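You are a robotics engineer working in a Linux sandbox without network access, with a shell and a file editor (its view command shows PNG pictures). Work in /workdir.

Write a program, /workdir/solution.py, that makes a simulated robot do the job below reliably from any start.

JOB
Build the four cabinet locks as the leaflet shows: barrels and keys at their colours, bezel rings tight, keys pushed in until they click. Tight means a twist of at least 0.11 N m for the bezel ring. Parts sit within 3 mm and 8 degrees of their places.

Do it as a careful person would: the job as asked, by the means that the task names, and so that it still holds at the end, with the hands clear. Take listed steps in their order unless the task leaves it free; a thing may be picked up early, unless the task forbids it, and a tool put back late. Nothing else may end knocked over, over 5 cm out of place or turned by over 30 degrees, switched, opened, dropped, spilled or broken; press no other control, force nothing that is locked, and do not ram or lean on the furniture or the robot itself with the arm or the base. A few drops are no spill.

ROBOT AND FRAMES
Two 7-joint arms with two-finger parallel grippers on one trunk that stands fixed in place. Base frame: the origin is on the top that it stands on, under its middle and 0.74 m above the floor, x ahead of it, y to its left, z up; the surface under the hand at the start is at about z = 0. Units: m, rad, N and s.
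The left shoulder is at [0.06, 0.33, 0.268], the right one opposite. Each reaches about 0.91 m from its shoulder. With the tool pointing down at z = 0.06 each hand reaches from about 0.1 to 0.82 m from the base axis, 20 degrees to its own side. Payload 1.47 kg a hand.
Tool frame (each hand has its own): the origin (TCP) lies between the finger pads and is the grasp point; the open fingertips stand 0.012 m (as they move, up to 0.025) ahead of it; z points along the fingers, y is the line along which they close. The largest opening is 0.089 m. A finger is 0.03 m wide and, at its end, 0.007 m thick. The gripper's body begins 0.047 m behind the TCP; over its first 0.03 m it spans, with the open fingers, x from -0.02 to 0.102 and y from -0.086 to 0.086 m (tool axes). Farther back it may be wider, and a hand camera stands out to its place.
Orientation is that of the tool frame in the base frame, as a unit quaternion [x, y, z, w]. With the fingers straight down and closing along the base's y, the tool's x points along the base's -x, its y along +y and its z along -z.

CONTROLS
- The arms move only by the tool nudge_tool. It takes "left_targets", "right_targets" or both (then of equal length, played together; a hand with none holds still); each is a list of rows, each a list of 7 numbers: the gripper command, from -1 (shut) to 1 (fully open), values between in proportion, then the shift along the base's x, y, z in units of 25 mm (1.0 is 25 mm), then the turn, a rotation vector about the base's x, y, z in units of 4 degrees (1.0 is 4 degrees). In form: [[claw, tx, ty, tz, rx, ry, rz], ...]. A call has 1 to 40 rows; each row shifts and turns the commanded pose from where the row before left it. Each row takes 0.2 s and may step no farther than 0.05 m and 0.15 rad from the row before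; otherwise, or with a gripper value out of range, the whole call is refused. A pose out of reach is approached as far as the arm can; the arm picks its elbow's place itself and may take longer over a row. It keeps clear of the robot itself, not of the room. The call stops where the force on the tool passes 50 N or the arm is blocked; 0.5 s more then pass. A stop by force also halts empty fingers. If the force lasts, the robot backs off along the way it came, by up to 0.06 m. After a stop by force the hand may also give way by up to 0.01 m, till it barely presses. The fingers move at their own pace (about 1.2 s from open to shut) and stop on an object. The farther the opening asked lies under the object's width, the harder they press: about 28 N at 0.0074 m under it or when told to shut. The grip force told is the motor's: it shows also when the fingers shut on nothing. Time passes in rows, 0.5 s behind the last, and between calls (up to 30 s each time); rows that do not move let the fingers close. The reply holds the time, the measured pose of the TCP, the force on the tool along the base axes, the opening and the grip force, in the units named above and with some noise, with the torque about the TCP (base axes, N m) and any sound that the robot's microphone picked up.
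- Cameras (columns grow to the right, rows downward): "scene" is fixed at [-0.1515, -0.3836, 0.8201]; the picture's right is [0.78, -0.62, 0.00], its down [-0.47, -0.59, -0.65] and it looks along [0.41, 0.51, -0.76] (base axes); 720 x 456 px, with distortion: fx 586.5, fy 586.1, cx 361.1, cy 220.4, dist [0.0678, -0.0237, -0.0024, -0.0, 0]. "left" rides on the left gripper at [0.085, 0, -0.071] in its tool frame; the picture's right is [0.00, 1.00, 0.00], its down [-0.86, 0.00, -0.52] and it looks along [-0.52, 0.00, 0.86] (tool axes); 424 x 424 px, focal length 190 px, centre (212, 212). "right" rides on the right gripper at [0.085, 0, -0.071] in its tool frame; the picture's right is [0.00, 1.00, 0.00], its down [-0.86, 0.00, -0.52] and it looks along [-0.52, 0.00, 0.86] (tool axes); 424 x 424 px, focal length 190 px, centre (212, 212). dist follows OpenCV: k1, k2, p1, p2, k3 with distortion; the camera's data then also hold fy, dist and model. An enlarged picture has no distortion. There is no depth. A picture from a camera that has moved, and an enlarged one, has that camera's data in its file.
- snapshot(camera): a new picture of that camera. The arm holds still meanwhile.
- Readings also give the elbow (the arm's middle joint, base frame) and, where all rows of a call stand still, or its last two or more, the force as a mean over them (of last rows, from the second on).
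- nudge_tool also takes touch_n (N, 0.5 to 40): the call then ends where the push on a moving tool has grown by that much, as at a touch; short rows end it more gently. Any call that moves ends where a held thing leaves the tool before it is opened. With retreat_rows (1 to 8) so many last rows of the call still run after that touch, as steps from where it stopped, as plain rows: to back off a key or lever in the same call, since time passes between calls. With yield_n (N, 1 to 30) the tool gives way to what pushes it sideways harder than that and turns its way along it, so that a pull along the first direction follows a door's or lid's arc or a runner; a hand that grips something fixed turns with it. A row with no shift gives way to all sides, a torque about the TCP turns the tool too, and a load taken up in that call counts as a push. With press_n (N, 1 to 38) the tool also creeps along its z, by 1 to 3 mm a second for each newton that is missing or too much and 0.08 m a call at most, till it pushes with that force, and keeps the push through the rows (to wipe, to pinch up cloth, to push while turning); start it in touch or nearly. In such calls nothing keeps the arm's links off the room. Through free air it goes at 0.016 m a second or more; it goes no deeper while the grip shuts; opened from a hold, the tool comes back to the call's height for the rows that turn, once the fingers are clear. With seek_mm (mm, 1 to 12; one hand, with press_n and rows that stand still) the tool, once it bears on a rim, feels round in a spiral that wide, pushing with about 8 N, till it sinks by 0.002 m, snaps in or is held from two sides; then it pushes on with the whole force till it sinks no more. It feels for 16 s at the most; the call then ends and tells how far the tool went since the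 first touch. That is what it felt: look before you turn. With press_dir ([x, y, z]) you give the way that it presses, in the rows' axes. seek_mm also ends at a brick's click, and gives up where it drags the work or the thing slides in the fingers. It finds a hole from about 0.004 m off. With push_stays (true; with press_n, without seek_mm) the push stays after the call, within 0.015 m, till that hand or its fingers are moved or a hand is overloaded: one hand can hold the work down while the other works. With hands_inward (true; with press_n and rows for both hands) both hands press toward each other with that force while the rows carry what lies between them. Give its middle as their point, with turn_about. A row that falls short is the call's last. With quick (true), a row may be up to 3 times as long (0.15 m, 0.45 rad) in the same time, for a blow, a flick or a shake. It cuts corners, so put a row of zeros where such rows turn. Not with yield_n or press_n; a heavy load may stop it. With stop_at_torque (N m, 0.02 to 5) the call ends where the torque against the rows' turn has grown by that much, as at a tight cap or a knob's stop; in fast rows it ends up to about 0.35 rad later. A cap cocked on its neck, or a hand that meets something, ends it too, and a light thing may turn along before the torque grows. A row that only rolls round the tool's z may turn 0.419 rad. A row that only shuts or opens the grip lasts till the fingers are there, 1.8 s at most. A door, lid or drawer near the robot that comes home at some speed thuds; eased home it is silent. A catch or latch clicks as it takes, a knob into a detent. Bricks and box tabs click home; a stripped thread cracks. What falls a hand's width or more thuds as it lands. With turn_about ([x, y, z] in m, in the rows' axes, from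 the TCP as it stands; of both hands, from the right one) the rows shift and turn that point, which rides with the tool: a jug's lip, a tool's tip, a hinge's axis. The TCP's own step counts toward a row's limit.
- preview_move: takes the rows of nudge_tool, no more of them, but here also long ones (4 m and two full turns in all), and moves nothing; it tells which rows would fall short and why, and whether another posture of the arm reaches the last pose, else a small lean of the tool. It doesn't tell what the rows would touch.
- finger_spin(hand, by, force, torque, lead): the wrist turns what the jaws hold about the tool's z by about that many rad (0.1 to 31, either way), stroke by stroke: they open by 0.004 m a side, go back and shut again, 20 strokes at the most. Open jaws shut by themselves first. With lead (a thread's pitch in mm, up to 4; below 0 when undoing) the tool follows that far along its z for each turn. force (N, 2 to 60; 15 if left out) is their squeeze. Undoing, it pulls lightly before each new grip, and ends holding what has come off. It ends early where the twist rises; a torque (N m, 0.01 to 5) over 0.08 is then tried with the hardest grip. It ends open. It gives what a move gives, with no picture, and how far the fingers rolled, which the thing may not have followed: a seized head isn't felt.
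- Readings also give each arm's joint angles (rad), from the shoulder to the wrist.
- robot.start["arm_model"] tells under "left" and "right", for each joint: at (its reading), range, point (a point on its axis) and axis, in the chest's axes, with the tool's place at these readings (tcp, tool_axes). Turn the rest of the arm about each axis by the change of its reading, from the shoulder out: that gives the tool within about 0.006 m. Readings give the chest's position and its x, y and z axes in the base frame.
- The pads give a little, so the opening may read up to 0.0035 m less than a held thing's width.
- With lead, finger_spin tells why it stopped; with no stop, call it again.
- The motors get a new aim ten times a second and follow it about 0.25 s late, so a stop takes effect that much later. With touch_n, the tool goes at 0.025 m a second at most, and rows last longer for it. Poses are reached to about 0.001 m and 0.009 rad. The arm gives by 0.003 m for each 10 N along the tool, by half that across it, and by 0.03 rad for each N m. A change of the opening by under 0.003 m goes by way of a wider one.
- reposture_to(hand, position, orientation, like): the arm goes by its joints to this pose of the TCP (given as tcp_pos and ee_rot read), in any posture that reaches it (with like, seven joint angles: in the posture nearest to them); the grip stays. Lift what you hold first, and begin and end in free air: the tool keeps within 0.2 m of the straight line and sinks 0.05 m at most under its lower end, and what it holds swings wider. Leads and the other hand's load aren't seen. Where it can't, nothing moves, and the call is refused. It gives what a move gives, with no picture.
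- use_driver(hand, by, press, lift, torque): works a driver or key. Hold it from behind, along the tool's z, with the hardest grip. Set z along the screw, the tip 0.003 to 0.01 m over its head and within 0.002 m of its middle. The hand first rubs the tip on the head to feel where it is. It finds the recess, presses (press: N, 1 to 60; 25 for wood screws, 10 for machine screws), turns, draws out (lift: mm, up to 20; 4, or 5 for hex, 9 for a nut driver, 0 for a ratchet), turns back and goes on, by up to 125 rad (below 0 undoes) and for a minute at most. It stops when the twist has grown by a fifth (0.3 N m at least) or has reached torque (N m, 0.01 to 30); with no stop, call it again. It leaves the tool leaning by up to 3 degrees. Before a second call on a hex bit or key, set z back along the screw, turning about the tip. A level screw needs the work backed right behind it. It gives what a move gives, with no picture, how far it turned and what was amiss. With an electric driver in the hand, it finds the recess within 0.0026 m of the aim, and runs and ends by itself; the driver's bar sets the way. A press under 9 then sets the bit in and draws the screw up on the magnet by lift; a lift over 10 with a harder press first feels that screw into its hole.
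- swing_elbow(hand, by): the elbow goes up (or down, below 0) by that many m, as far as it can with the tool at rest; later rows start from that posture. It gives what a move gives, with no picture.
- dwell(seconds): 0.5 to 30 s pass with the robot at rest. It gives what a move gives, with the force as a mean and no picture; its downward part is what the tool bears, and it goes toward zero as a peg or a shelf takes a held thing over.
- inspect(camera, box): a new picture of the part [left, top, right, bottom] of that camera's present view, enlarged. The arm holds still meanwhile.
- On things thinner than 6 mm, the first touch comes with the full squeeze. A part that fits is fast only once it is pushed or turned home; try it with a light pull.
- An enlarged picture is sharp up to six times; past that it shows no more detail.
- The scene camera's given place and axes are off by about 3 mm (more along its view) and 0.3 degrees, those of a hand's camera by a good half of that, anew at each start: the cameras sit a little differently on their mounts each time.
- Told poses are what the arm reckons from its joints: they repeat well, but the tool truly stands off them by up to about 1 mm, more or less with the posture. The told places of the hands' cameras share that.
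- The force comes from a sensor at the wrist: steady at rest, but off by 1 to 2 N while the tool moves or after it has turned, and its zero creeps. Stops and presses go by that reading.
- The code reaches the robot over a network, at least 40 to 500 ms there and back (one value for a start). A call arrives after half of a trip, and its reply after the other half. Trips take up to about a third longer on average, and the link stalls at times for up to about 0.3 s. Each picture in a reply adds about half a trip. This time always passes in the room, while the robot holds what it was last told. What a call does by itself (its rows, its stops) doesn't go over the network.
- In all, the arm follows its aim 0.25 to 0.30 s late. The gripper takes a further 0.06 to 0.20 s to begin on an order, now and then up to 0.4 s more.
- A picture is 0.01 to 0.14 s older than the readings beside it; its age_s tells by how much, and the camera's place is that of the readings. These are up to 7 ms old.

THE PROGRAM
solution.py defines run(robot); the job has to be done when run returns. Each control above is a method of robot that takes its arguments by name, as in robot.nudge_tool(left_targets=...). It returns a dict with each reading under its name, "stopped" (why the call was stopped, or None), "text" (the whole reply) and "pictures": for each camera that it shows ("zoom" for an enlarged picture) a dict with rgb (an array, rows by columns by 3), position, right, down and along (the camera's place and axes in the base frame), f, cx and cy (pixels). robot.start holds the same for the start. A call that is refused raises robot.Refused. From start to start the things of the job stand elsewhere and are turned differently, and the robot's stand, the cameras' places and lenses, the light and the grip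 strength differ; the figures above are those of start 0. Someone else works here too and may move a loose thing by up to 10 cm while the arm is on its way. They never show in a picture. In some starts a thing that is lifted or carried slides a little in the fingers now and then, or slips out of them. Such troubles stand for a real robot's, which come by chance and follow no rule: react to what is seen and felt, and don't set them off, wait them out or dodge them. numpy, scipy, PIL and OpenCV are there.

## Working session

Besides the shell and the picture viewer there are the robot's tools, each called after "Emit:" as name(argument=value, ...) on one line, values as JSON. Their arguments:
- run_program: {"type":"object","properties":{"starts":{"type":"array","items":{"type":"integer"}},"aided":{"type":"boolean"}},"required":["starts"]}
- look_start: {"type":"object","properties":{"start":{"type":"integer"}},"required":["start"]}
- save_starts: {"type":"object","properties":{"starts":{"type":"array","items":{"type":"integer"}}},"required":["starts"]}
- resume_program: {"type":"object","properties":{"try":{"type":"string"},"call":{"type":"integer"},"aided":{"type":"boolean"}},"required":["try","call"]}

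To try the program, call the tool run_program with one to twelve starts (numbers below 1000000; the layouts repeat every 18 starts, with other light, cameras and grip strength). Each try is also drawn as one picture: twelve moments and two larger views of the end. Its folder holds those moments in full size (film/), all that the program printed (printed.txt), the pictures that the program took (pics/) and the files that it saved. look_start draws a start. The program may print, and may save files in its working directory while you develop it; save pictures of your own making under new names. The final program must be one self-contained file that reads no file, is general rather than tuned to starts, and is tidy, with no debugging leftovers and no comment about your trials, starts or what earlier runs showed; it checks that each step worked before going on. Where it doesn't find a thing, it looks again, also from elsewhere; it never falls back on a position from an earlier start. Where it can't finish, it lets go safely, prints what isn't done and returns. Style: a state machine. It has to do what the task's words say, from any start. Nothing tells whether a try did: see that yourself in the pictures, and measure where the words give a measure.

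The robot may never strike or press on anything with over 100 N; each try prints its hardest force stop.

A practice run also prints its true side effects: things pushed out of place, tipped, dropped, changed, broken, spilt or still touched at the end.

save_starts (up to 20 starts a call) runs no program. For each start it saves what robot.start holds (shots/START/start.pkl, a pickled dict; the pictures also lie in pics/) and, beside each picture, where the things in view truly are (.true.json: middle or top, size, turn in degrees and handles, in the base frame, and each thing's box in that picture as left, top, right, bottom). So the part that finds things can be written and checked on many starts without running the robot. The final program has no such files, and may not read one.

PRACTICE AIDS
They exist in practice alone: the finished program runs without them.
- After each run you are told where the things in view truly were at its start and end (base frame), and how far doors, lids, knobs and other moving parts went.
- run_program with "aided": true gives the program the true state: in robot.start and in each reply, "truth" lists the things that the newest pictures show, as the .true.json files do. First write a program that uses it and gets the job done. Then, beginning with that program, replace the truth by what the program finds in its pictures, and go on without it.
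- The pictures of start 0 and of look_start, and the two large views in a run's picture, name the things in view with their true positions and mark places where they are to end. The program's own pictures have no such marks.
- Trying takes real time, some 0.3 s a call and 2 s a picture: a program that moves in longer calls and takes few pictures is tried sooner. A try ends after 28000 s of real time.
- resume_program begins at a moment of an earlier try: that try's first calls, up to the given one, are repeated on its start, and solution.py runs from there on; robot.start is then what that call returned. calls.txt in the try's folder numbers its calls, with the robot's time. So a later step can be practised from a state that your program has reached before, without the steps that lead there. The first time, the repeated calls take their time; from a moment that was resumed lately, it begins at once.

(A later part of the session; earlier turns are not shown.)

```bash
cd /workdir && ls && wc -l src/* && cat mk.sh && cat src/10* src/20*
```

```text
dev
mk.sh
mont.py
pics
runs
shots
solution.py
src
start0
   123 src/10_geometry.py
   158 src/20_shapes.py
   246 src/30_vision.py
   241 src/40_arm.py
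   215 src/50_room.py
   117 src/60_bench.py
   183 src/70_parts.py
   175 src/80_scout.py
   127 src/85_grasps.py
   411 src/90_job.py
  1996 total
#!/bin/sh
# mk.sh [extra dev files]: builds solution.py
cd /workdir && cat src/*.py "$@" > solution.py && python -c "import ast;ast.parse(open('solution.py').read())"
"""Builds four cabinet locks: housings, then barrels, bezel rings and keys.

Parts are found and measured by fitting their outlines to the pictures of the hand cameras.
Every move is checked against a model of the arms and a height map of the bench.
The job itself is the state machine in class Job.  Lengths are in m, angles in degrees,
and a pose is a 4 x 4 matrix.
"""
import collections
import enum
import functools
import itertools

import cv2
import numpy as np
from scipy.linalg import block_diag
from scipy.spatial.distance import cdist
from scipy.spatial.transform import Rotation

MM = 0.001
X, Y, Z = np.eye(3)
HANDS = ("left", "right")
inv, norm = np.linalg.inv, np.linalg.norm


# ---------------------------------------------------------------------------- geometry

def unit(v):
    return v / (norm(v, axis=-1, keepdims=True) + 1e-12)


def shift(vector):
    pose = np.eye(4)
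    pose[:3, 3] = vector
    return pose


def turn(axis, degrees):
    pose = np.eye(4)
    pose[:3, :3] = cv2.Rodrigues(np.radians(degrees) * np.asarray(axis, float))[0]
    return pose


def at(pose):
    return pose[..., :3, 3]


def moved_to(pose, point):
    return shift(point - at(pose)) @ pose


def turned_about(pose, point, axis, degrees):
    return shift(point) @ turn(axis, degrees) @ shift(-point) @ pose


def carry(pose, points):
    return points @ pose[:3, :3].T + at(pose)


def nudged(pose, step):
    """The pose after a shift step[:3] and a turn step[3:] (rad) about its own origin."""
    return moved_to(turn(step[3:], np.degrees(1)) @ pose, at(pose) + step[:3])


def step_between(first, second):
    spin = Rotation.from_matrix(second[:3, :3] @ first[:3, :3].T).as_rotvec()
    return np.r_[at(second) - at(first), spin]


def angle(a, b):
    return np.degrees(np.arccos(np.clip(np.sum(unit(a) * unit(b), axis=-1), -1, 1)))


def heading(vector):
    return np.degrees(np.arctan2(vector[1], vector[0]))


def half_turn(degrees):
    """The angle brought into -90..90, for things that look the same after half a turn."""
    return (degrees + 90) % 180 - 90


def tilt(pose):
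    return angle(pose[..., :3, 2], Z)


def pointed(pose, direction):
    """The pose turned the shortest way until its z points along the direction."""
    axis = unit(np.cross(pose[:3, 2], direction) + 1e-9 * pose[:3, 1])
    return turned_about(pose, at(pose), axis, angle(pose[:3, 2], direction))


def crossing(eyes, spots):
    """The point nearest to the lines from each eye through its spot."""
    flatteners = [1.001 * np.eye(3) - np.outer(way, way) for way in unit(np.subtract(spots, eyes))]
    return np.linalg.solve(sum(flatteners), sum(f @ spot for f, spot in zip(flatteners, spots)))


def resampled(loop, spacing):
    """Evenly spaced points on a closed polyline, and its direction at each."""
    sides = np.roll(loop, -1, axis=0) - loop
    ends = np.cumsum(norm(sides, axis=1))
    count = max(4, int(ends[-1] / spacing))
    along = (np.arange(count) + 0.5) * ends[-1] / count
    side = np.searchsorted(ends, along)
    direction = unit(sides[side])
    return loop[side] + sides[side] - direction * (ends[side] - along)[:, None], direction


def circle(radius):
    angles = np.radians(np.arange(0, 360, 7.5))
    return radius * np.c_[np.cos(angles), np.sin(angles)]


def oblong(width, depth, corner=0.0, middle=(0, 0)):
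    angles = np.radians(np.arange(7.5, 360, 15) if corner else np.arange(45, 360, 90))
    out = np.c_[np.cos(angles), np.sin(angles)]
    return np.sign(out) * [width / 2 - corner, depth / 2 - corner] + corner * out + middle


def raised(outline, height):
    return np.c_[outline, np.full(len(outline), height)]


# ---------------------------------------------------------------------------- shapes

class Shape:
    """The edges by which a thing is known.  It is given in mm, z up from its foot.

    An edge sample is a row: point, direction, weight, and 1 where its left side is dark.
    """

    def __init__(self, origin=0.0, spacing=1.2):
        self.origin, self.spacing = origin, spacing * MM
        self.solids, self.lumps = [], []
        self.edges, self.faces, self.owner = np.zeros((0, 8)), np.zeros((0, 2, 3)), np.zeros(0)

    def _loop(self, outline, height, weight, facing, rim, dark=0):
        if not weight:
            return
        points, along = resampled(raised(outline, height - self.origin) * MM, self.spacing)
        ones = np.ones(len(points))
        face = np.outer(ones, facing * Z)
        self.edges = np.r_[self.edges, np.c_[points, along, weight * ones, dark * ones]]
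        self.faces = np.r_[self.faces, np.stack([face, np.cross(along, Z) if rim else face], 1)]
        self.owner = np.r_[self.owner, (len(self.solids) - 1) * ones]

    def prism(self, outline, low, high, weights):
        """A convex outline swept along z; weights are for its lower rim, sides and upper rim."""
        low_z, high_z = (low - self.origin) * MM, (high - self.origin) * MM
        outward = unit(circle(1)[::2])
        planes = np.r_[np.c_[raised(outward, 0), (outline @ outward.T).max(0) * MM],
                       [[0, 0, 1, high_z], [0, 0, -1, -low_z]]]
        self.solids.append((outline * MM, low_z, high_z, weights[1], planes))
        self._loop(outline, low, weights[0], -1, True)
        self._loop(outline, high, weights[2], 1, True)
        return self

    def mark(self, outline, height, weight, dark=0, facing=1):
        """A line on an end face of the last prism."""
        self._loop(outline, height, weight, facing, False, dark)
        return self

    def bands(self, outline, heights):
        """Lines that run round the side of the last prism."""
        for height in heights:
            self._loop(outline, height, 1, 0, True)
        return self

    def lump(self, points, weight):
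        """A rounded convex piece, of which only the contour shows."""
        self.lumps.append(((points - self.origin * Z) * MM, weight))
        return self

    def pieces(self):
        """The corner points of each convex piece."""
        return ([np.r_[raised(outline, low), raised(outline, high)] for outline, low, high, *_ in self.solids]
                + [cloud for cloud, _ in self.lumps])

    def outline(self, pose, eye):
        """The edge samples seen from the eye, in the base frame."""
        eye = (eye - at(pose)) @ pose[:3, :3]
        sight = unit(eye - self.edges[:, :3])
        shown = (np.einsum("nfk,nk->nf", self.faces, sight) > 0.1).any(1)
        rows, owners = [self.edges[shown]], [self.owner[shown]]
        for index, (outline, low, high, weight, _) in enumerate(self.solids):
            sides = np.roll(outline, -1, axis=0) - outline
            to_eye = eye[:2] - outline
            front = sides[:, 1] * to_eye[:, 0] > sides[:, 0] * to_eye[:, 1]
            heights = np.arange(low + self.spacing / 2, high, self.spacing)
            for x, y in outline[(front != np.roll(front, 1)) & (weight > 0)]:
                rows.append(np.array([[x, y, z, 0, 0, 1, weight, 0] for z in heights]))
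                owners.append(np.full(len(heights), index))
        across = unit(np.cross(eye, [0.36, 0.48, 0.8]))
        screen = np.c_[across, np.cross(unit(eye), across)]
        for cloud, weight in self.lumps:
            flat = cloud @ screen / ((eye - cloud) @ unit(eye))[:, None]
            hull = cv2.convexHull(flat.astype(np.float32), returnPoints=False)[:, 0]
            points, along = resampled(cloud[hull], self.spacing)
            rows.append(np.c_[points, along, np.tile([weight, 0], (len(points), 1))])
            owners.append(np.full(len(points), -1))
        rows, owners = np.concatenate(rows), np.concatenate(owners)
        free = np.ones(len(rows), bool)
        for index, solid in enumerate(self.solids):
            free &= (owners == index) | ~behind(rows[:, :3], eye, solid[4])
        rows = rows[free]
        return np.c_[carry(pose, rows[:, :3]), rows[:, 3:6] @ pose[:3, :3].T, rows[:, 6:]]


def behind(points, eye, planes):
    """Which points a convex solid (rows of outward normal and offset) hides from the eye."""
    slack = planes[:, 3] - 0.05 * MM - points @ planes[:, :3].T
    rate = (eye - points) @ planes[:, :3].T + 1e-12
    crossing = slack / rate
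    return np.where(rate < 0, crossing, 0).max(1) < np.where(rate > 0, crossing, 1).min(1)


def slab(outline, thickness, edge=0.0):
    """Points of a flat piece that stands in the y-z plane and has rounded edges."""
    outward = unit(np.roll(outline, -1, axis=0) - np.roll(outline, 1, axis=0))[:, ::-1] * [1, -1]
    layers = [np.c_[np.full(len(outline), np.sign(a) * (thickness / 2 - edge) + edge * np.sin(a)),
                    outline - outward * edge * (1 - np.cos(a))]
              for a in np.radians([-80, -45, -10, 10, 45, 80])]
    return np.concatenate(layers)


def with_neck(shape, foot=0):
    return (shape.prism(circle(14), foot + 14.4, foot + 17.3, (0.7, 0.7, 1))
            .prism(circle(10.55), foot + 17.3, foot + 35.3, (0.3, 0.7, 1)))


def with_bore(shape):
    return shape.mark(circle(7.85), 35.3, 0.7).mark(circle(6.9), 34.4, 2, dark=1)


def with_cap(shape):
    return shape.prism(circle(7.2), 30.3, 33, (1.3, 4, 0.3)).prism(circle(6.9), 33, 34.1, (0, 0, 1))


FOOT = np.clip(circle(11), [-9.5, -11], [9.5, 11])
HOUSING = with_bore(with_neck(Shape(17.5).prism(circle(10.7), 0.7, 14.4, (0.25, 0.4, 0))
                              .mark(circle(9.9), 0, 1, facing=-1)))
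SEATED_HOUSING = with_bore(with_neck(Shape(17.5)))
HOUSING_FOOT = (Shape(17.5, 0.7).prism(FOOT, 0.7, 14.4, (1, 1, 0))
                .prism(circle(14), 14.4, 17.3, (0, 0, 0)))
THREAD = (Shape(17.5).prism(circle(14), 14.4, 17.3, (0, 0, 0)).prism(circle(10.4), 17.3, 35.3, (0, 0, 0))
          .bands(circle(10.4), (28, 30.2, 32.4)))
BARREL = with_cap(Shape(17, 0.8).prism(circle(5.5), 2.8, 4, (1, 2, 0)).prism(circle(6.3), 5.2, 30.3, (0.7, 0.3, 0)))
SEATED_BARREL = with_cap(with_neck(Shape(17), -5))
SLOT = Shape(17, 0.5).mark(oblong(7.8, 2.4), 34.1, 1, dark=1)
RING = (Shape(6.5).prism(circle(14.4), 0, 13, (0.25, 0.25, 1)).mark(circle(5.8), 12.8, 1.5)
        .mark(circle(12.2), 0, 1, facing=-1).mark(circle(10.9), 1.2, 0.5, facing=-1))
BOW_POINTS = slab(oblong(23.2, 23, 7, (0, 40)), 6.2, 1.6)[:, [1, 0, 2]]
BLADE_POINTS = slab(oblong(7, 29, 0, (0, 14.5)), 2)[:, [1, 0, 2]]
BOW = Shape(40).lump(BOW_POINTS, 1)
KEY = Shape(40).lump(BOW_POINTS, 1).lump(BLADE_POINTS, 0.7)
CUP = Shape(7).prism(circle(11), 0, 14, (1, 1, 0.7)).mark(circle(7.7), 14, 0.5)
HOLDER = Shape(40).prism(oblong(17, 13), 0, 23, (0, 0, 0))
NEST_ROW = (84, 28, -28, -84)
PATCH = np.array([-30, 0, 10.4]) * MM


def with_nest(shape, y, faint=0):
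    return (shape.prism(oblong(29.9, 33.4, 0, (0, y)), 10, 22, (faint, 0, 1))
            .mark(oblong(21.9, 25.35, 0, (0, y)), 22, 0.5).mark(oblong(19, 22.5, 0, (0, y)), 21, faint))


def fixture_shape(faint):
    """The plate with its label, colour marks and nests; faint is the weight of its lesser edges."""
    shape = Shape(0, 1.5).prism(oblong(92, 246), 0, 10, (faint, 0, faint))
    shape.mark(oblong(9.4, 70.5, 0, (35, 0)), 10.4, 1)
    for y in NEST_ROW:
        shape.mark(oblong(16.1, 26.1, 3, (-30, y)), 10.4, 1)
    for y in NEST_ROW:
        with_nest(shape, y, faint)
    return shape


NEST = with_nest(Shape(22), 0)
FIXTURE, WHOLE_FIXTURE = fixture_shape(0), fixture_shape(1)
```

```bash
cd /workdir && cat src/30* src/40*
```

```text
# ---------------------------------------------------------------------------- pictures

PAD = 80
CAMERA_PLAY = 0.5 * MM
THIRDS = np.full(3, 1 / 3, np.float32)
BENCH_GREY = np.float32([-0.1, 0, 0.07])


class View:
    """A picture, its camera's pose (x right, y down, z along) and its brightness slopes."""

    def __init__(self, rgb, camera, focal, centre, screens=(), grey=BENCH_GREY, owner=None):
        self.rgb, self.camera, self.focal, self.centre = rgb, camera, focal, np.array(centre)
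        self.screens, self.grey, self.owner = screens, grey, owner
        self.size = np.array(rgb.shape[1::-1])

    eye = property(lambda self: at(self.camera))
    logs = property(lambda self: self.developed()[0])
    slopes = property(lambda self: self.developed()[1])
    faint = property(lambda self: self.developed()[2])

    @functools.lru_cache(maxsize=6)
    def developed(self):
        """The logarithms of the colours, their slopes, and the slope of a faint edge."""
        logs = cv2.GaussianBlur(np.log(self.rgb.astype(np.float32) + 15), (0, 0), 0.8)
        du, dv = (cv2.Scharr(logs, cv2.CV_32F, *order, scale=1 / 32) for order in ((1, 0), (0, 1)))
        return logs, (du, dv), 0.004 + 2 * float(np.median(np.hypot(du[::3, ::3], dv[::3, ::3])))

    def project(self, points):
        local = (points - self.eye) @ self.camera[:3, :3]
        return self.centre - 0.5 + self.focal * local[..., :2] / np.maximum(local[..., 2:], 1e-3)

    def on_level(self, pixels, height):
        """Where the rays through the pixels meet a level plane."""
        flat = (np.atleast_2d(pixels) + 0.5 - self.centre) / self.focal
        rays = raised(flat, 1) @ self.camera[:3, :3].T
        return self.eye + rays * (height - self.eye[2]) / rays[:, 2:]

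    def grain(self, point):
        """The size of a pixel at that point."""
        return (point - self.eye) @ self.camera[:3, 2] / self.focal

    def shows(self, points, border=2):
        pixels = self.project(points)
        shown = ((pixels > border) & (pixels < self.size - 1 - border)).all(-1)
        for planes in self.screens:
            shown &= ~behind(points.reshape(-1, 3), self.eye, planes).reshape(shown.shape)
        return shown

    def coarse(self, point, grain=0.55 * MM):
        """The same view, reduced until a pixel at the point is about that large."""
        side = 16 * max(4, round(self.size[0] * self.grain(point) / grain / 16))
        return self.reduced(side) if side < 0.8 * self.size[0] else self

    @functools.lru_cache(maxsize=4)
    def reduced(self, side):
        scale = side / self.size[0]
        rgb = cv2.resize(self.rgb.astype(np.float32), (side, side), interpolation=cv2.INTER_AREA)
        return View(rgb, self.camera, self.focal * scale, self.centre * scale, self.screens, self.grey)

    def tones(self, points):
        """The logarithms of red, green and blue at the points."""
        return sample(self.logs, self.project(points))

    def tint(self, colour):
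        """1 where the picture has that colour, else 0."""
        return self.masks()[colour].astype(np.float32)

    def tint_around(self, colour, pixel, radius):
        return cv2.getRectSubPix(self.tint(colour), (2 * radius + 1,) * 2, np.clip(pixel, 0, self.size - 1).tolist())

    @functools.lru_cache(maxsize=6)
    def masks(self):
        logs = self.logs - self.grey
        red, blue = (logs[..., k] - logs[..., 1] for k in (0, 2))
        yellowish = -blue - 1.5 * red > 0.1
        return {"red": (red > 0.38) & (red + blue > 0.3),
                "yellow": yellowish & (red > 0) & (blue < -0.38),
                "green": (red < -0.1) & (blue < -0.07) & (red + blue < -0.3),
                "blue": (blue - red > 0.28) & (blue > 0.12),
                "wood": ~yellowish & (red > 0.17) & (blue < -0.18) & (red - blue > 0.45) & (red + blue < 0.22)}

    def edges(self, shape, pose):
        """The shape's visible samples: points, pixels, normals, weights, dark sides."""
        rows = shape.outline(pose, self.eye)
        rows = rows[self.shows(rows[:, :3])]
        pixels = self.project(rows[:, :3])
        along = self.project(rows[:, :3] + 0.1 * MM * rows[:, 3:6]) - pixels
        length = norm(along, axis=1) * self.grain(at(pose)) / (0.1 * MM)
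        weights = rows[:, 6] * np.minimum(length, 1) * shape.spacing / MM
        return rows[:, :3], pixels, unit(along)[:, ::-1] * [-1, 1], weights, rows[:, 7] > 0

    def strength(self, pixels, normals, dark, offsets):
        """How strong an edge runs across each normal, at each offset along it."""
        spots = pixels[:, None] + normals[:, None] * offsets[:, None]
        du, dv = (sample(slope, spots) for slope in self.slopes)
        nu, nv = normals[:, :1, None], normals[:, 1:, None]
        across = du * nu + dv * nv
        return edge_strength(across, dv * nu - du * nv) * (~dark[:, None] | (across @ THIRDS > 0))

    @functools.lru_cache(maxsize=2)
    def fields(self):
        """Per pixel, 0..255 for an edge in each of 16 directions: any edge, and dark to light."""
        du, dv = self.slopes
        slope = np.sqrt((du * du + dv * dv) @ THIRDS)
        scale = 255 / (0.5 * cv2.dilate(slope, np.ones((5, 5), np.uint8)) + 0.5 * slope + self.faint)
        plain, rising, falling = [], [], []
        for c, s in circle(1)[:24:3].tolist():
            across = du * c + dv * s
            plain.append(np.pad((scale * edge_strength(across, dv * c - du * s)).astype(np.uint8), PAD))
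            rising.append(plain[-1] * np.pad(across @ THIRDS > 0, PAD))
            falling.append(plain[-1] - rising[-1])
        return plain * 2, rising + falling


def sample(image, pixels):
    grid = pixels.reshape(-1, pixels.shape[-2], 2).astype(np.float32)
    values = cv2.remap(image, grid, None, cv2.INTER_LINEAR, borderMode=cv2.BORDER_REPLICATE)
    return values.reshape(pixels.shape[:-1] + image.shape[2:])


def edge_strength(across, along):
    return np.maximum(np.sqrt(across ** 2 @ THIRDS) - 0.8 * np.sqrt(along ** 2 @ THIRDS), 0)


def match(view, shape, pose, reach):
    """Pairs the shape's samples with the picture's edges within reach.

    Gives the points, the directions across their edges, the gaps in those directions,
    the samples' weights and how clear (0..1) the edge found for each is.
    """
    points, pixels, normals, weights, dark = view.edges(shape, pose)
    if len(points) == 0:
        return points, points, weights, weights, weights
    grain = view.grain(at(pose))
    span = max(reach / grain, 1.5)
    offsets = np.linspace(-span, span, 2 * int(np.ceil(span / 0.7)) + 1)
    strength = view.strength(pixels, normals, dark, offsets)
    before, here, after = strength[:, :-2], strength[:, 1:-1], strength[:, 2:]
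    clarity = np.where((here >= before) & (here > after), here ** 2 / (here ** 2 + view.faint ** 2), 0)
    best = (clarity * here ** 0.25 * np.exp(-1.5 * (offsets[1:-1] / span) ** 2)).argmax(1)
    before, here, after, clarity = (a[np.arange(len(best)), best] for a in (before, here, after, clarity))
    fraction = np.clip((after - before) / (2 * (2 * here - before - after) + 1e-9), -0.5, 0.5)
    gaps = offsets[best + 1] + fraction * (offsets[1] - offsets[0])
    flat = (pixels + 0.5 - view.centre) / view.focal
    across = np.c_[normals, -(normals * flat).sum(1)] @ view.camera[:3, :3].T
    return points, across, gaps * view.grain(points), weights, clarity


def support(view, shape, pose, explained=()):
    """The share (0..1) of the shape's outline that the picture bears out.

    Where it runs along explained edges (rows of pixel and normal), it gets a low share.
    """
    grain = view.grain(at(pose))
    slack = max(0.3 * MM, 0.8 * grain)
    points, across, gaps, weights, clarity = match(view, shape, pose, 2.5 * slack)
    shares = clarity * np.exp(-0.5 * (gaps / slack) ** 2)
    if len(explained) and len(points):
        near = cdist(view.project(points), explained[:, :2]) < 1.2 * MM / grain + 1.5
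        parallel = abs(across @ view.camera[:3, :2] @ explained[:, 2:].T) > 0.93
        shares = np.where((near & parallel).any(1), 0.3 * shares, shares)
    return float(weights @ shares / (weights.sum() + 3))


def pull(view, shape, pose, reach):
    """Normal equations for the step that lays the shape on the picture's edges."""
    points, across, gaps, weights, clarity = match(view, shape, pose, reach)
    noise = max(0.3 * reach, 0.6 * view.grain(at(pose)))
    weights = weights * clarity / (1 + (gaps / noise) ** 2) / (2.5 * noise) ** 2
    rows = np.c_[across, np.cross(points - at(pose), across)]
    return rows.T @ (rows * weights[:, None]), rows.T @ (weights * gaps)


def doubt(millimetres, degrees, axes=np.eye(3)):
    """How firmly a fit keeps to its first guess, from its spread along and about three axes."""
    spread = np.r_[np.array(millimetres) * MM, np.radians(degrees)]
    both = np.kron(np.eye(2), axes)
    return both @ np.diag(spread ** -2.0) @ both.T


def fit(view, shape, guess, firmness, reaches=(2, 1.4, 1, 0.7, 0.5, 0.5), start=None):
    """The pose near the guess at which the shape's outline lies on the picture's edges."""
    pose = guess if start is None else start
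    for reach in reaches:
        matrix, vector = pull(view, shape, pose, reach * MM)
        pose = nudged(pose, np.linalg.solve(firmness + matrix, firmness @ step_between(pose, guess) + vector))
    return pose


def fit_together(views, shape, guess, firmness, reaches, poses):
    """Like fit, with a pose for each view: they are turned alike, but their cameras may stand a little off."""
    count = len(views)
    for reach in reaches:
        offsets = at(np.array(poses)) - at(np.mean(poses, axis=0))
        matrix = block_diag(firmness, np.eye(3 * count) / CAMERA_PLAY ** 2)
        vector = np.r_[firmness @ step_between(np.mean(poses, axis=0), guess), -offsets.ravel() / CAMERA_PLAY ** 2]
        effects = [np.c_[np.eye(6), np.kron(which, np.eye(6, 3))] for which in np.eye(count)]
        for view, pose, effect in zip(views, poses, effects):
            stiffness, force = pull(view, shape, pose, reach * MM)
            matrix, vector = matrix + effect.T @ stiffness @ effect, vector + effect.T @ force
        poses = [nudged(pose, effect @ np.linalg.solve(matrix, vector)) for pose, effect in zip(poses, effects)]
    return poses


def fit_spin(view, shape, pose, play):
    """Turns the shape about its own z to where it suits the view best; gives (share, pose)."""
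    firmness = doubt((play, play, 0.2), (0.3, 0.3, 8), pose[:3, :3])
    poses = [fit(view, shape, pose @ turn(Z, spin), firmness, (2 * play, play, 0.5)) for spin in range(-90, 90, 10)]
    best = max(poses, key=lambda pose: support(view, shape, pose))
    best = fit(view, shape, best, firmness, (0.5, 0.5, 0.4))
    return support(view, shape, best), best


def silhouette(pixels, size):
    return cv2.fillConvexPoly(np.zeros(size, np.uint8), cv2.convexHull(np.round(pixels).astype(np.int32)), 1)


def agreement(view, shape, pose, span, colour=None, paint=None):
    """How well (0..1) the outline suits the picture, for each shift of up to span pixels.

    With a colour, the piece spanned by the points of paint has to have it.
    """
    _, pixels, normals, weights, dark = view.edges(shape, pose)
    fields = view.fields()
    sector = np.round(np.arctan2(normals[:, 1], normals[:, 0]) * 8 / np.pi).astype(int) % 16
    corners = np.round(pixels).astype(int) + PAD - span
    total = np.zeros((2 * span + 1, 2 * span + 1), np.float32)
    for (u, v), k, weight, d in zip(corners.tolist(), sector.tolist(), weights.tolist(), dark.tolist()):
        total += weight * fields[d][k][v:v + 2 * span + 1, u:u + 2 * span + 1]
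    if colour:
        spots = view.project(carry(pose, paint))
        middle, radius = spots.mean(0), int(np.ptp(spots, axis=0).max() / 1.6) + 1
        stencil = silhouette(spots - middle + radius, (2 * radius + 1,) * 2).astype(np.float32)
        filled = cv2.matchTemplate(view.tint_around(colour, middle, span + radius), stencil, cv2.TM_CCORR)
        total *= np.minimum(1, 1.25 * filled / stencil.sum())
    return total / np.float32(255 * (weights.sum() + 3))


def slide(view, shape, pose, reach, colour=None, paint=None):
    """Slides the outline over the picture; gives the best pose within reach at the same height."""
    span = min(int(reach / view.grain(at(pose))) + 1, PAD)
    pixel = view.project(at(pose)) + cv2.minMaxLoc(agreement(view, shape, pose, span, colour, paint))[3] - span
    return moved_to(pose, view.on_level(pixel, pose[2, 3])[0])


# ---------------------------------------------------------------------------- the arms

TIP = 0.025
FULL_OPENING, SLIM_OPENING = 0.089, 0.03
DOWN = np.diag([-1.0, 1.0, -1.0, 1.0])


class Mishap(Exception):
    """A step did not go as it should."""


def tool_turn(yaw, pitch=0.0):
    """The tool pointing down, turned by yaw, then leant so that pitch lowers its camera."""
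    return turn(Z, yaw) @ turn(Y, -pitch) @ DOWN


def block(low, high, spacing):
    """Points on the surface of a box that is given in mm."""
    ticks = [np.linspace(a, b, int(np.ceil((b - a) / s)) + 1)
             for a, b, s in zip(low, high, np.broadcast_to(spacing, 3))]
    points = np.array(list(itertools.product(*ticks)))
    return points[((points == low) | (points == high)).any(1)] * MM


def box_planes(pose, low, high):
    normals = np.r_[pose[:3, :3].T, -pose[:3, :3].T]
    return np.c_[normals, np.r_[high, -np.array(low)] + normals @ at(pose)]


def finger_points(shut, opened):
    """Points around the room that the fingers sweep between two openings, in the tool frame."""
    inner, outer = shut / MM / 2, opened / MM / 2
    side = np.r_[block((-15, inner, -14), (15, outer + 6.5, 25), (3.75, 4, 6.5)),
                 block((-8, outer + 7, -20), (8, outer + 13, 17), (5.5, 6, 7.5))]
    return np.r_[side, side * [1, -1, 1]]


def body_points(opened):
    """Points on the gripper's linkage, body and camera, in the tool frame."""
    half = opened / MM / 2
    side = np.r_[block((-14, half, -34), (14, half + 22, -20), 14),
                 block((-18, half + 20, -47), (18, half + 38, -34), 18),
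                 block((-20, half + 30, -77), (20, min(half + 52, 88), -47), 15)]
    return np.r_[side, side * [1, -1, 1], block((-22, -50, -77), (22, 50, -47), 15),
                 block((-38, -52, -160), (38, 52, -77), 19), block((30, -24, -102), (105, 24, -55), 15)]


class Arm:
    """One arm's kinematics and its shape as balls.  All methods work on stacks of postures."""

    def __init__(self, start, name):
        model = start["arm_model"][name]
        chest = shift(start["chest position"])
        self.zero, self.limits = np.array(model["at"]), np.array(model["range"])
        self.points, self.axes = carry(chest, np.array(model["point"])), unit(np.array(model["axis"]))
        self.tool = chest @ shift(model["tcp"])
        self.tool[:3, :3] = np.array(model["tool_axes"]).T
        self.shoulder = self.points[1]
        self.side = 1 if name == "left" else -1
        out, down = self.side * self.axes, self.tool[:3, 2]
        elbow, wrist, upper = self.points[3], self.points[4], unit(self.points[2] - self.shoulder)
        fore = self.axes[4] * np.sign(self.axes[4] @ (wrist - elbow))
        balls = [(0, self.shoulder * [1, 1, s], radius)
                 for s, radius in ((0.1, 0.065), (0.28, 0.065), (0.46, 0.058), (0.64, 0.055), (0.82, 0.05), (1, 0.055))]
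        balls += [(1, self.shoulder - 0.06 * out[1] + s * upper, 0.05) for s in (0, 0.07)]
        balls += [(2, self.shoulder + s * upper, 0.05) for s in (0.13, 0.19, 0.25)]
        self.trunk = len(balls)
        balls += [(3, elbow, 0.052), (3, elbow + 0.06 * out[3], 0.05),
                  (3, wrist - 0.3 * fore + 0.045 * out[3], 0.045)]
        balls += [(4, wrist - s * fore, 0.045) for s in (0.26, 0.2, 0.14)]
        balls += [(4, wrist - s * fore + 0.05 * out[5], 0.04) for s in (0.08, 0)]
        balls += [(5, wrist, 0.045)] + [(5, at(self.tool) - s * down, 0.043) for s in (0.27, 0.22, 0.18)]
        self.links, self.centres, self.radii = (np.array(column) for column in zip(*balls))

    def chain(self, postures):
        """How each link stands against the posture in which the model was given."""
        total, frames = np.eye(4), []
        for point, axis, change in zip(self.points, self.axes, (postures - self.zero).T):
            cross = np.cross(np.eye(3), axis)
            joint = np.tile(np.eye(4), (len(postures), 1, 1))
            joint[:, :3, :3] += (np.multiply.outer(np.sin(change), cross)
                                 + np.multiply.outer(1 - np.cos(change), cross @ cross))
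            joint[:, :3, 3] = point - joint[:, :3, :3] @ point
            total = total @ joint
            frames.append(total)
        return np.stack(frames, 1)

    def shape(self, postures):
        """The tool's poses and the centres of the arm's balls."""
        frames = self.chain(postures)
        links = frames[:, self.links]
        return frames[:, 6] @ self.tool, np.einsum("nbij,bj->nbi", links[..., :3, :3], self.centres) + at(links)

    def postures_for(self, poses, swing=0.0, flipped=False):
        """Like solve, from scratch, with the elbow swung so far and the wrist bent either way."""
        postures = np.tile([0, 0, swing, 2.3, 0, 0.8, 0], (len(poses), 1))
        bearing = np.radians(heading((at(poses) - 0.2 * poses[:, :3, 2] - self.shoulder).T))
        postures[:, 0] = bearing * self.axes[0, 2] - swing
        left = self.shape(postures)[0][:, :3, :3].transpose(0, 2, 1) @ poses[:, :3, :3]
        roll = np.arctan2(left[:, 1, 0] - left[:, 0, 1], left[:, 0, 0] + left[:, 1, 1])
        postures[:, 6] = roll * np.sign(self.axes[6] @ self.tool[:3, 2])
        postures = self.solve(poses, postures)[0]
        if flipped:
            postures[:, 4:] = postures[:, 4:] * [1, -1, 1] + [np.pi, 0, np.pi]
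        postures[:, 4:] = (postures[:, 4:] + np.pi) % (2 * np.pi) - np.pi
        return self.solve(poses, postures)

    def solve(self, poses, seeds):
        """Postures near the seeds that reach the poses, and which of them do."""
        postures, free = np.array(seeds, float), [0, 1, 3, 4, 5, 6]
        for _ in range(12):
            frames = self.chain(postures)
            tools = frames[:, 6] @ self.tool
            spin = Rotation.from_matrix(poses[:, :3, :3] @ tools[:, :3, :3].transpose(0, 2, 1))
            error = np.c_[at(poses) - at(tools), 0.3 * spin.as_rotvec()]
            if norm(error, axis=1).max() < 1e-4:
                break
            axes = np.einsum("njab,jb->nja", frames[..., :3, :3], self.axes)
            points = np.einsum("njab,jb->nja", frames[..., :3, :3], self.points) + at(frames)
            rates = np.concatenate([np.cross(axes, at(tools)[:, None] - points), 0.3 * axes], 2)[:, free]
            step = np.linalg.solve(rates @ rates.transpose(0, 2, 1) + 2e-5 * np.eye(6),
                                   rates @ error[..., None])[..., 0]
            postures[:, free] += step / np.maximum(1, abs(step).max(1, keepdims=True) / 0.4)
        return postures, (norm(error, axis=1) < 5e-4) & (self.leeway(postures).min(1) > 0.04)

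    def leeway(self, postures):
        """How far each joint is from its nearer stop; the wrist roll keeps a reserve."""
        room = np.minimum(postures - self.limits[:, 0], self.limits[:, 1] - postures)
        return room - [0, 0, 0, 0, 0, 0, 0.2]

    def strain(self, postures):
        """A cost for postures near a stop, with the wrist rolled far or the arm or wrist stretched."""
        near_stop = np.maximum(0, 1 - self.leeway(postures) / [0.3, 0.3, 0.3, 0.2, 0.3, 0.3, 0.9]).sum(1)
        stretched = np.maximum(0, 1.2 - postures[:, 3]) + 4 * np.maximum(0, 0.4 - abs(postures[:, 5]))
        return near_stop + stretched + 0.3 * abs(postures[:, 4]) + abs(postures[:, 2])


class Hand:
    """One hand of the robot: its latest readings, the pose it was sent to, and its moves."""

    def __init__(self, robot, name):
        self.robot, self.name, self.arm = robot, name, Arm(robot.start, name)
        self.take(robot.start)
        self.aim, self.opening = self.pose, FULL_OPENING
        self.lens = robot.start["pictures"][name]
        self.mount, self.grey = inv(self.pose) @ camera_pose(self.lens), BENCH_GREY
        self.load, self.held, self.span, self.turn_score = None, np.eye(4), 0.0, 0.0
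        aside = [0.27, 0.01, 0.1] if name == "left" else [0.25, -0.2, 0.08]
        self.rest_pose = shift(self.arm.shoulder + aside) @ tool_turn(150 * self.arm.side)
        self.rest, self.trail = self.arm.postures_for(self.rest_pose[None])[0][0], []

    def take(self, reply):
        self.pose = shift(reply[self.name + "_tcp_pos"])
        self.pose[:3, :3] = Rotation.from_quat(reply[self.name + "_ee_rot"]).as_matrix()
        self.posture = np.array(reply[self.name + "_joint angles"])
        self.force = np.array(reply[self.name + "_contact_force"])
        self.width = reply[self.name + "_grip_width"]
        self.stopped, self.text = reply.get("stopped"), reply.get("text", "")
        if "out of reach" in self.text and not self.stopped:
            self.stopped = "the pose is out of its reach"
        if "left the tool" in (self.stopped or ""):
            self.span = np.inf
        return self.stopped

    def row(self, step):
        return np.r_[2 * self.opening / FULL_OPENING - 1, step[:3] / 0.025, np.degrees(step[3:]) / 4].tolist()

    def can_follow(self, poses):
        """Asks the robot whether it can go on from the first of these poses, where it stands, through the others."""
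        rows = [self.row(step_between(*pair)) for pair in zip(poses, poses[1:])]
        return not rows or "fall short" not in self.robot.preview_move(**{self.name + "_targets": rows})["text"]

    def glide(self, target, stride=0.025, **options):
        """Moves straight to the target; gives the reason if the robot stopped short."""
        step = step_between(self.aim, target)
        count = min(int(np.ceil(max(norm(step[:3]) / stride, np.degrees(norm(step[3:])) / 6, 1))), 40)
        rows = [self.row(step / count)] * count
        self.take(self.robot.nudge_tool(**{self.name + "_targets": rows}, **options))
        way = unit(step[:3])
        if self.stopped and "touch_n" in options:
            target = shift(way * (way @ (at(self.pose) - at(target)))) @ target
        elif self.stopped:
            target = self.pose
        self.aim = target
        return self.stopped

    def move(self, *targets):
        """Moves through free air from one target to the next."""
        for target in targets:
            if self.glide(target):
                raise Mishap(f"the {self.name} hand was stopped: {self.stopped}")

    def feel(self, target, force, stride=2 * MM):
        """Moves down to the target until it meets that force; gives how far above it it stopped."""
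        self.glide(target, stride, touch_n=force)
        return self.pose[2, 3] - target[2, 3]

    def screw(self, turns, pitch, **options):
        """Spins what is between the fingers along its thread; gives whether the twist rose as asked."""
        self.take(self.robot.finger_spin(hand=self.name, by=2 * np.pi * turns,
                                         lead=float(np.sign(turns)) * pitch / MM, **options))
        self.aim, self.opening = self.pose, self.width
        return "rose to the torque" in self.text

    def holds(self):
        return abs(self.width - self.span) < 3 * MM

    def set_opening(self, opening):
        if opening != self.opening:
            self.opening = opening
            self.glide(self.aim)

    def reposture(self, pose, posture):
        self.take(self.robot.reposture_to(
            hand=self.name, position=at(pose).tolist(), like=posture.tolist(),
            orientation=Rotation.from_matrix(pose[:3, :3]).as_quat().tolist()))
        self.aim = self.pose if self.stopped else pose
        return self.stopped

    def photo(self, point, field):
        """An enlarged view of a square of that size around the point."""
        local = carry(inv(self.pose @ self.mount), point)
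        size = self.lens["rgb"].shape[0]
        half = int(np.clip(self.lens["f"] * field / 2 / local[2], size / 12, size / 2))
        middle = np.array([self.lens["cx"], self.lens["cy"]]) + self.lens["f"] * local[:2] / local[2]
        u, v = np.clip(middle, half, size - half).astype(int).tolist()
        reply = self.robot.inspect(camera=self.name, box=[u - half, v - half, u + half, v + half])
        picture = reply["pictures"]["zoom"]
        self.take(reply)
        pads = [box_planes(self.pose @ turn(Z, side), [-0.016, self.width / 2, -0.05],
                           [0.016, self.width / 2 + 0.014, TIP + MM]) for side in (0, 180)]
        return View(picture["rgb"], self.pose @ self.mount, picture["f"],
                    (picture["cx"], picture["cy"]), pads if local[2] < 0.35 else (), self.grey, self)


def camera_pose(picture):
    pose = np.eye(4)
    pose[:3] = np.array([picture[key] for key in ("right", "down", "along", "position")]).T
    return pose
```

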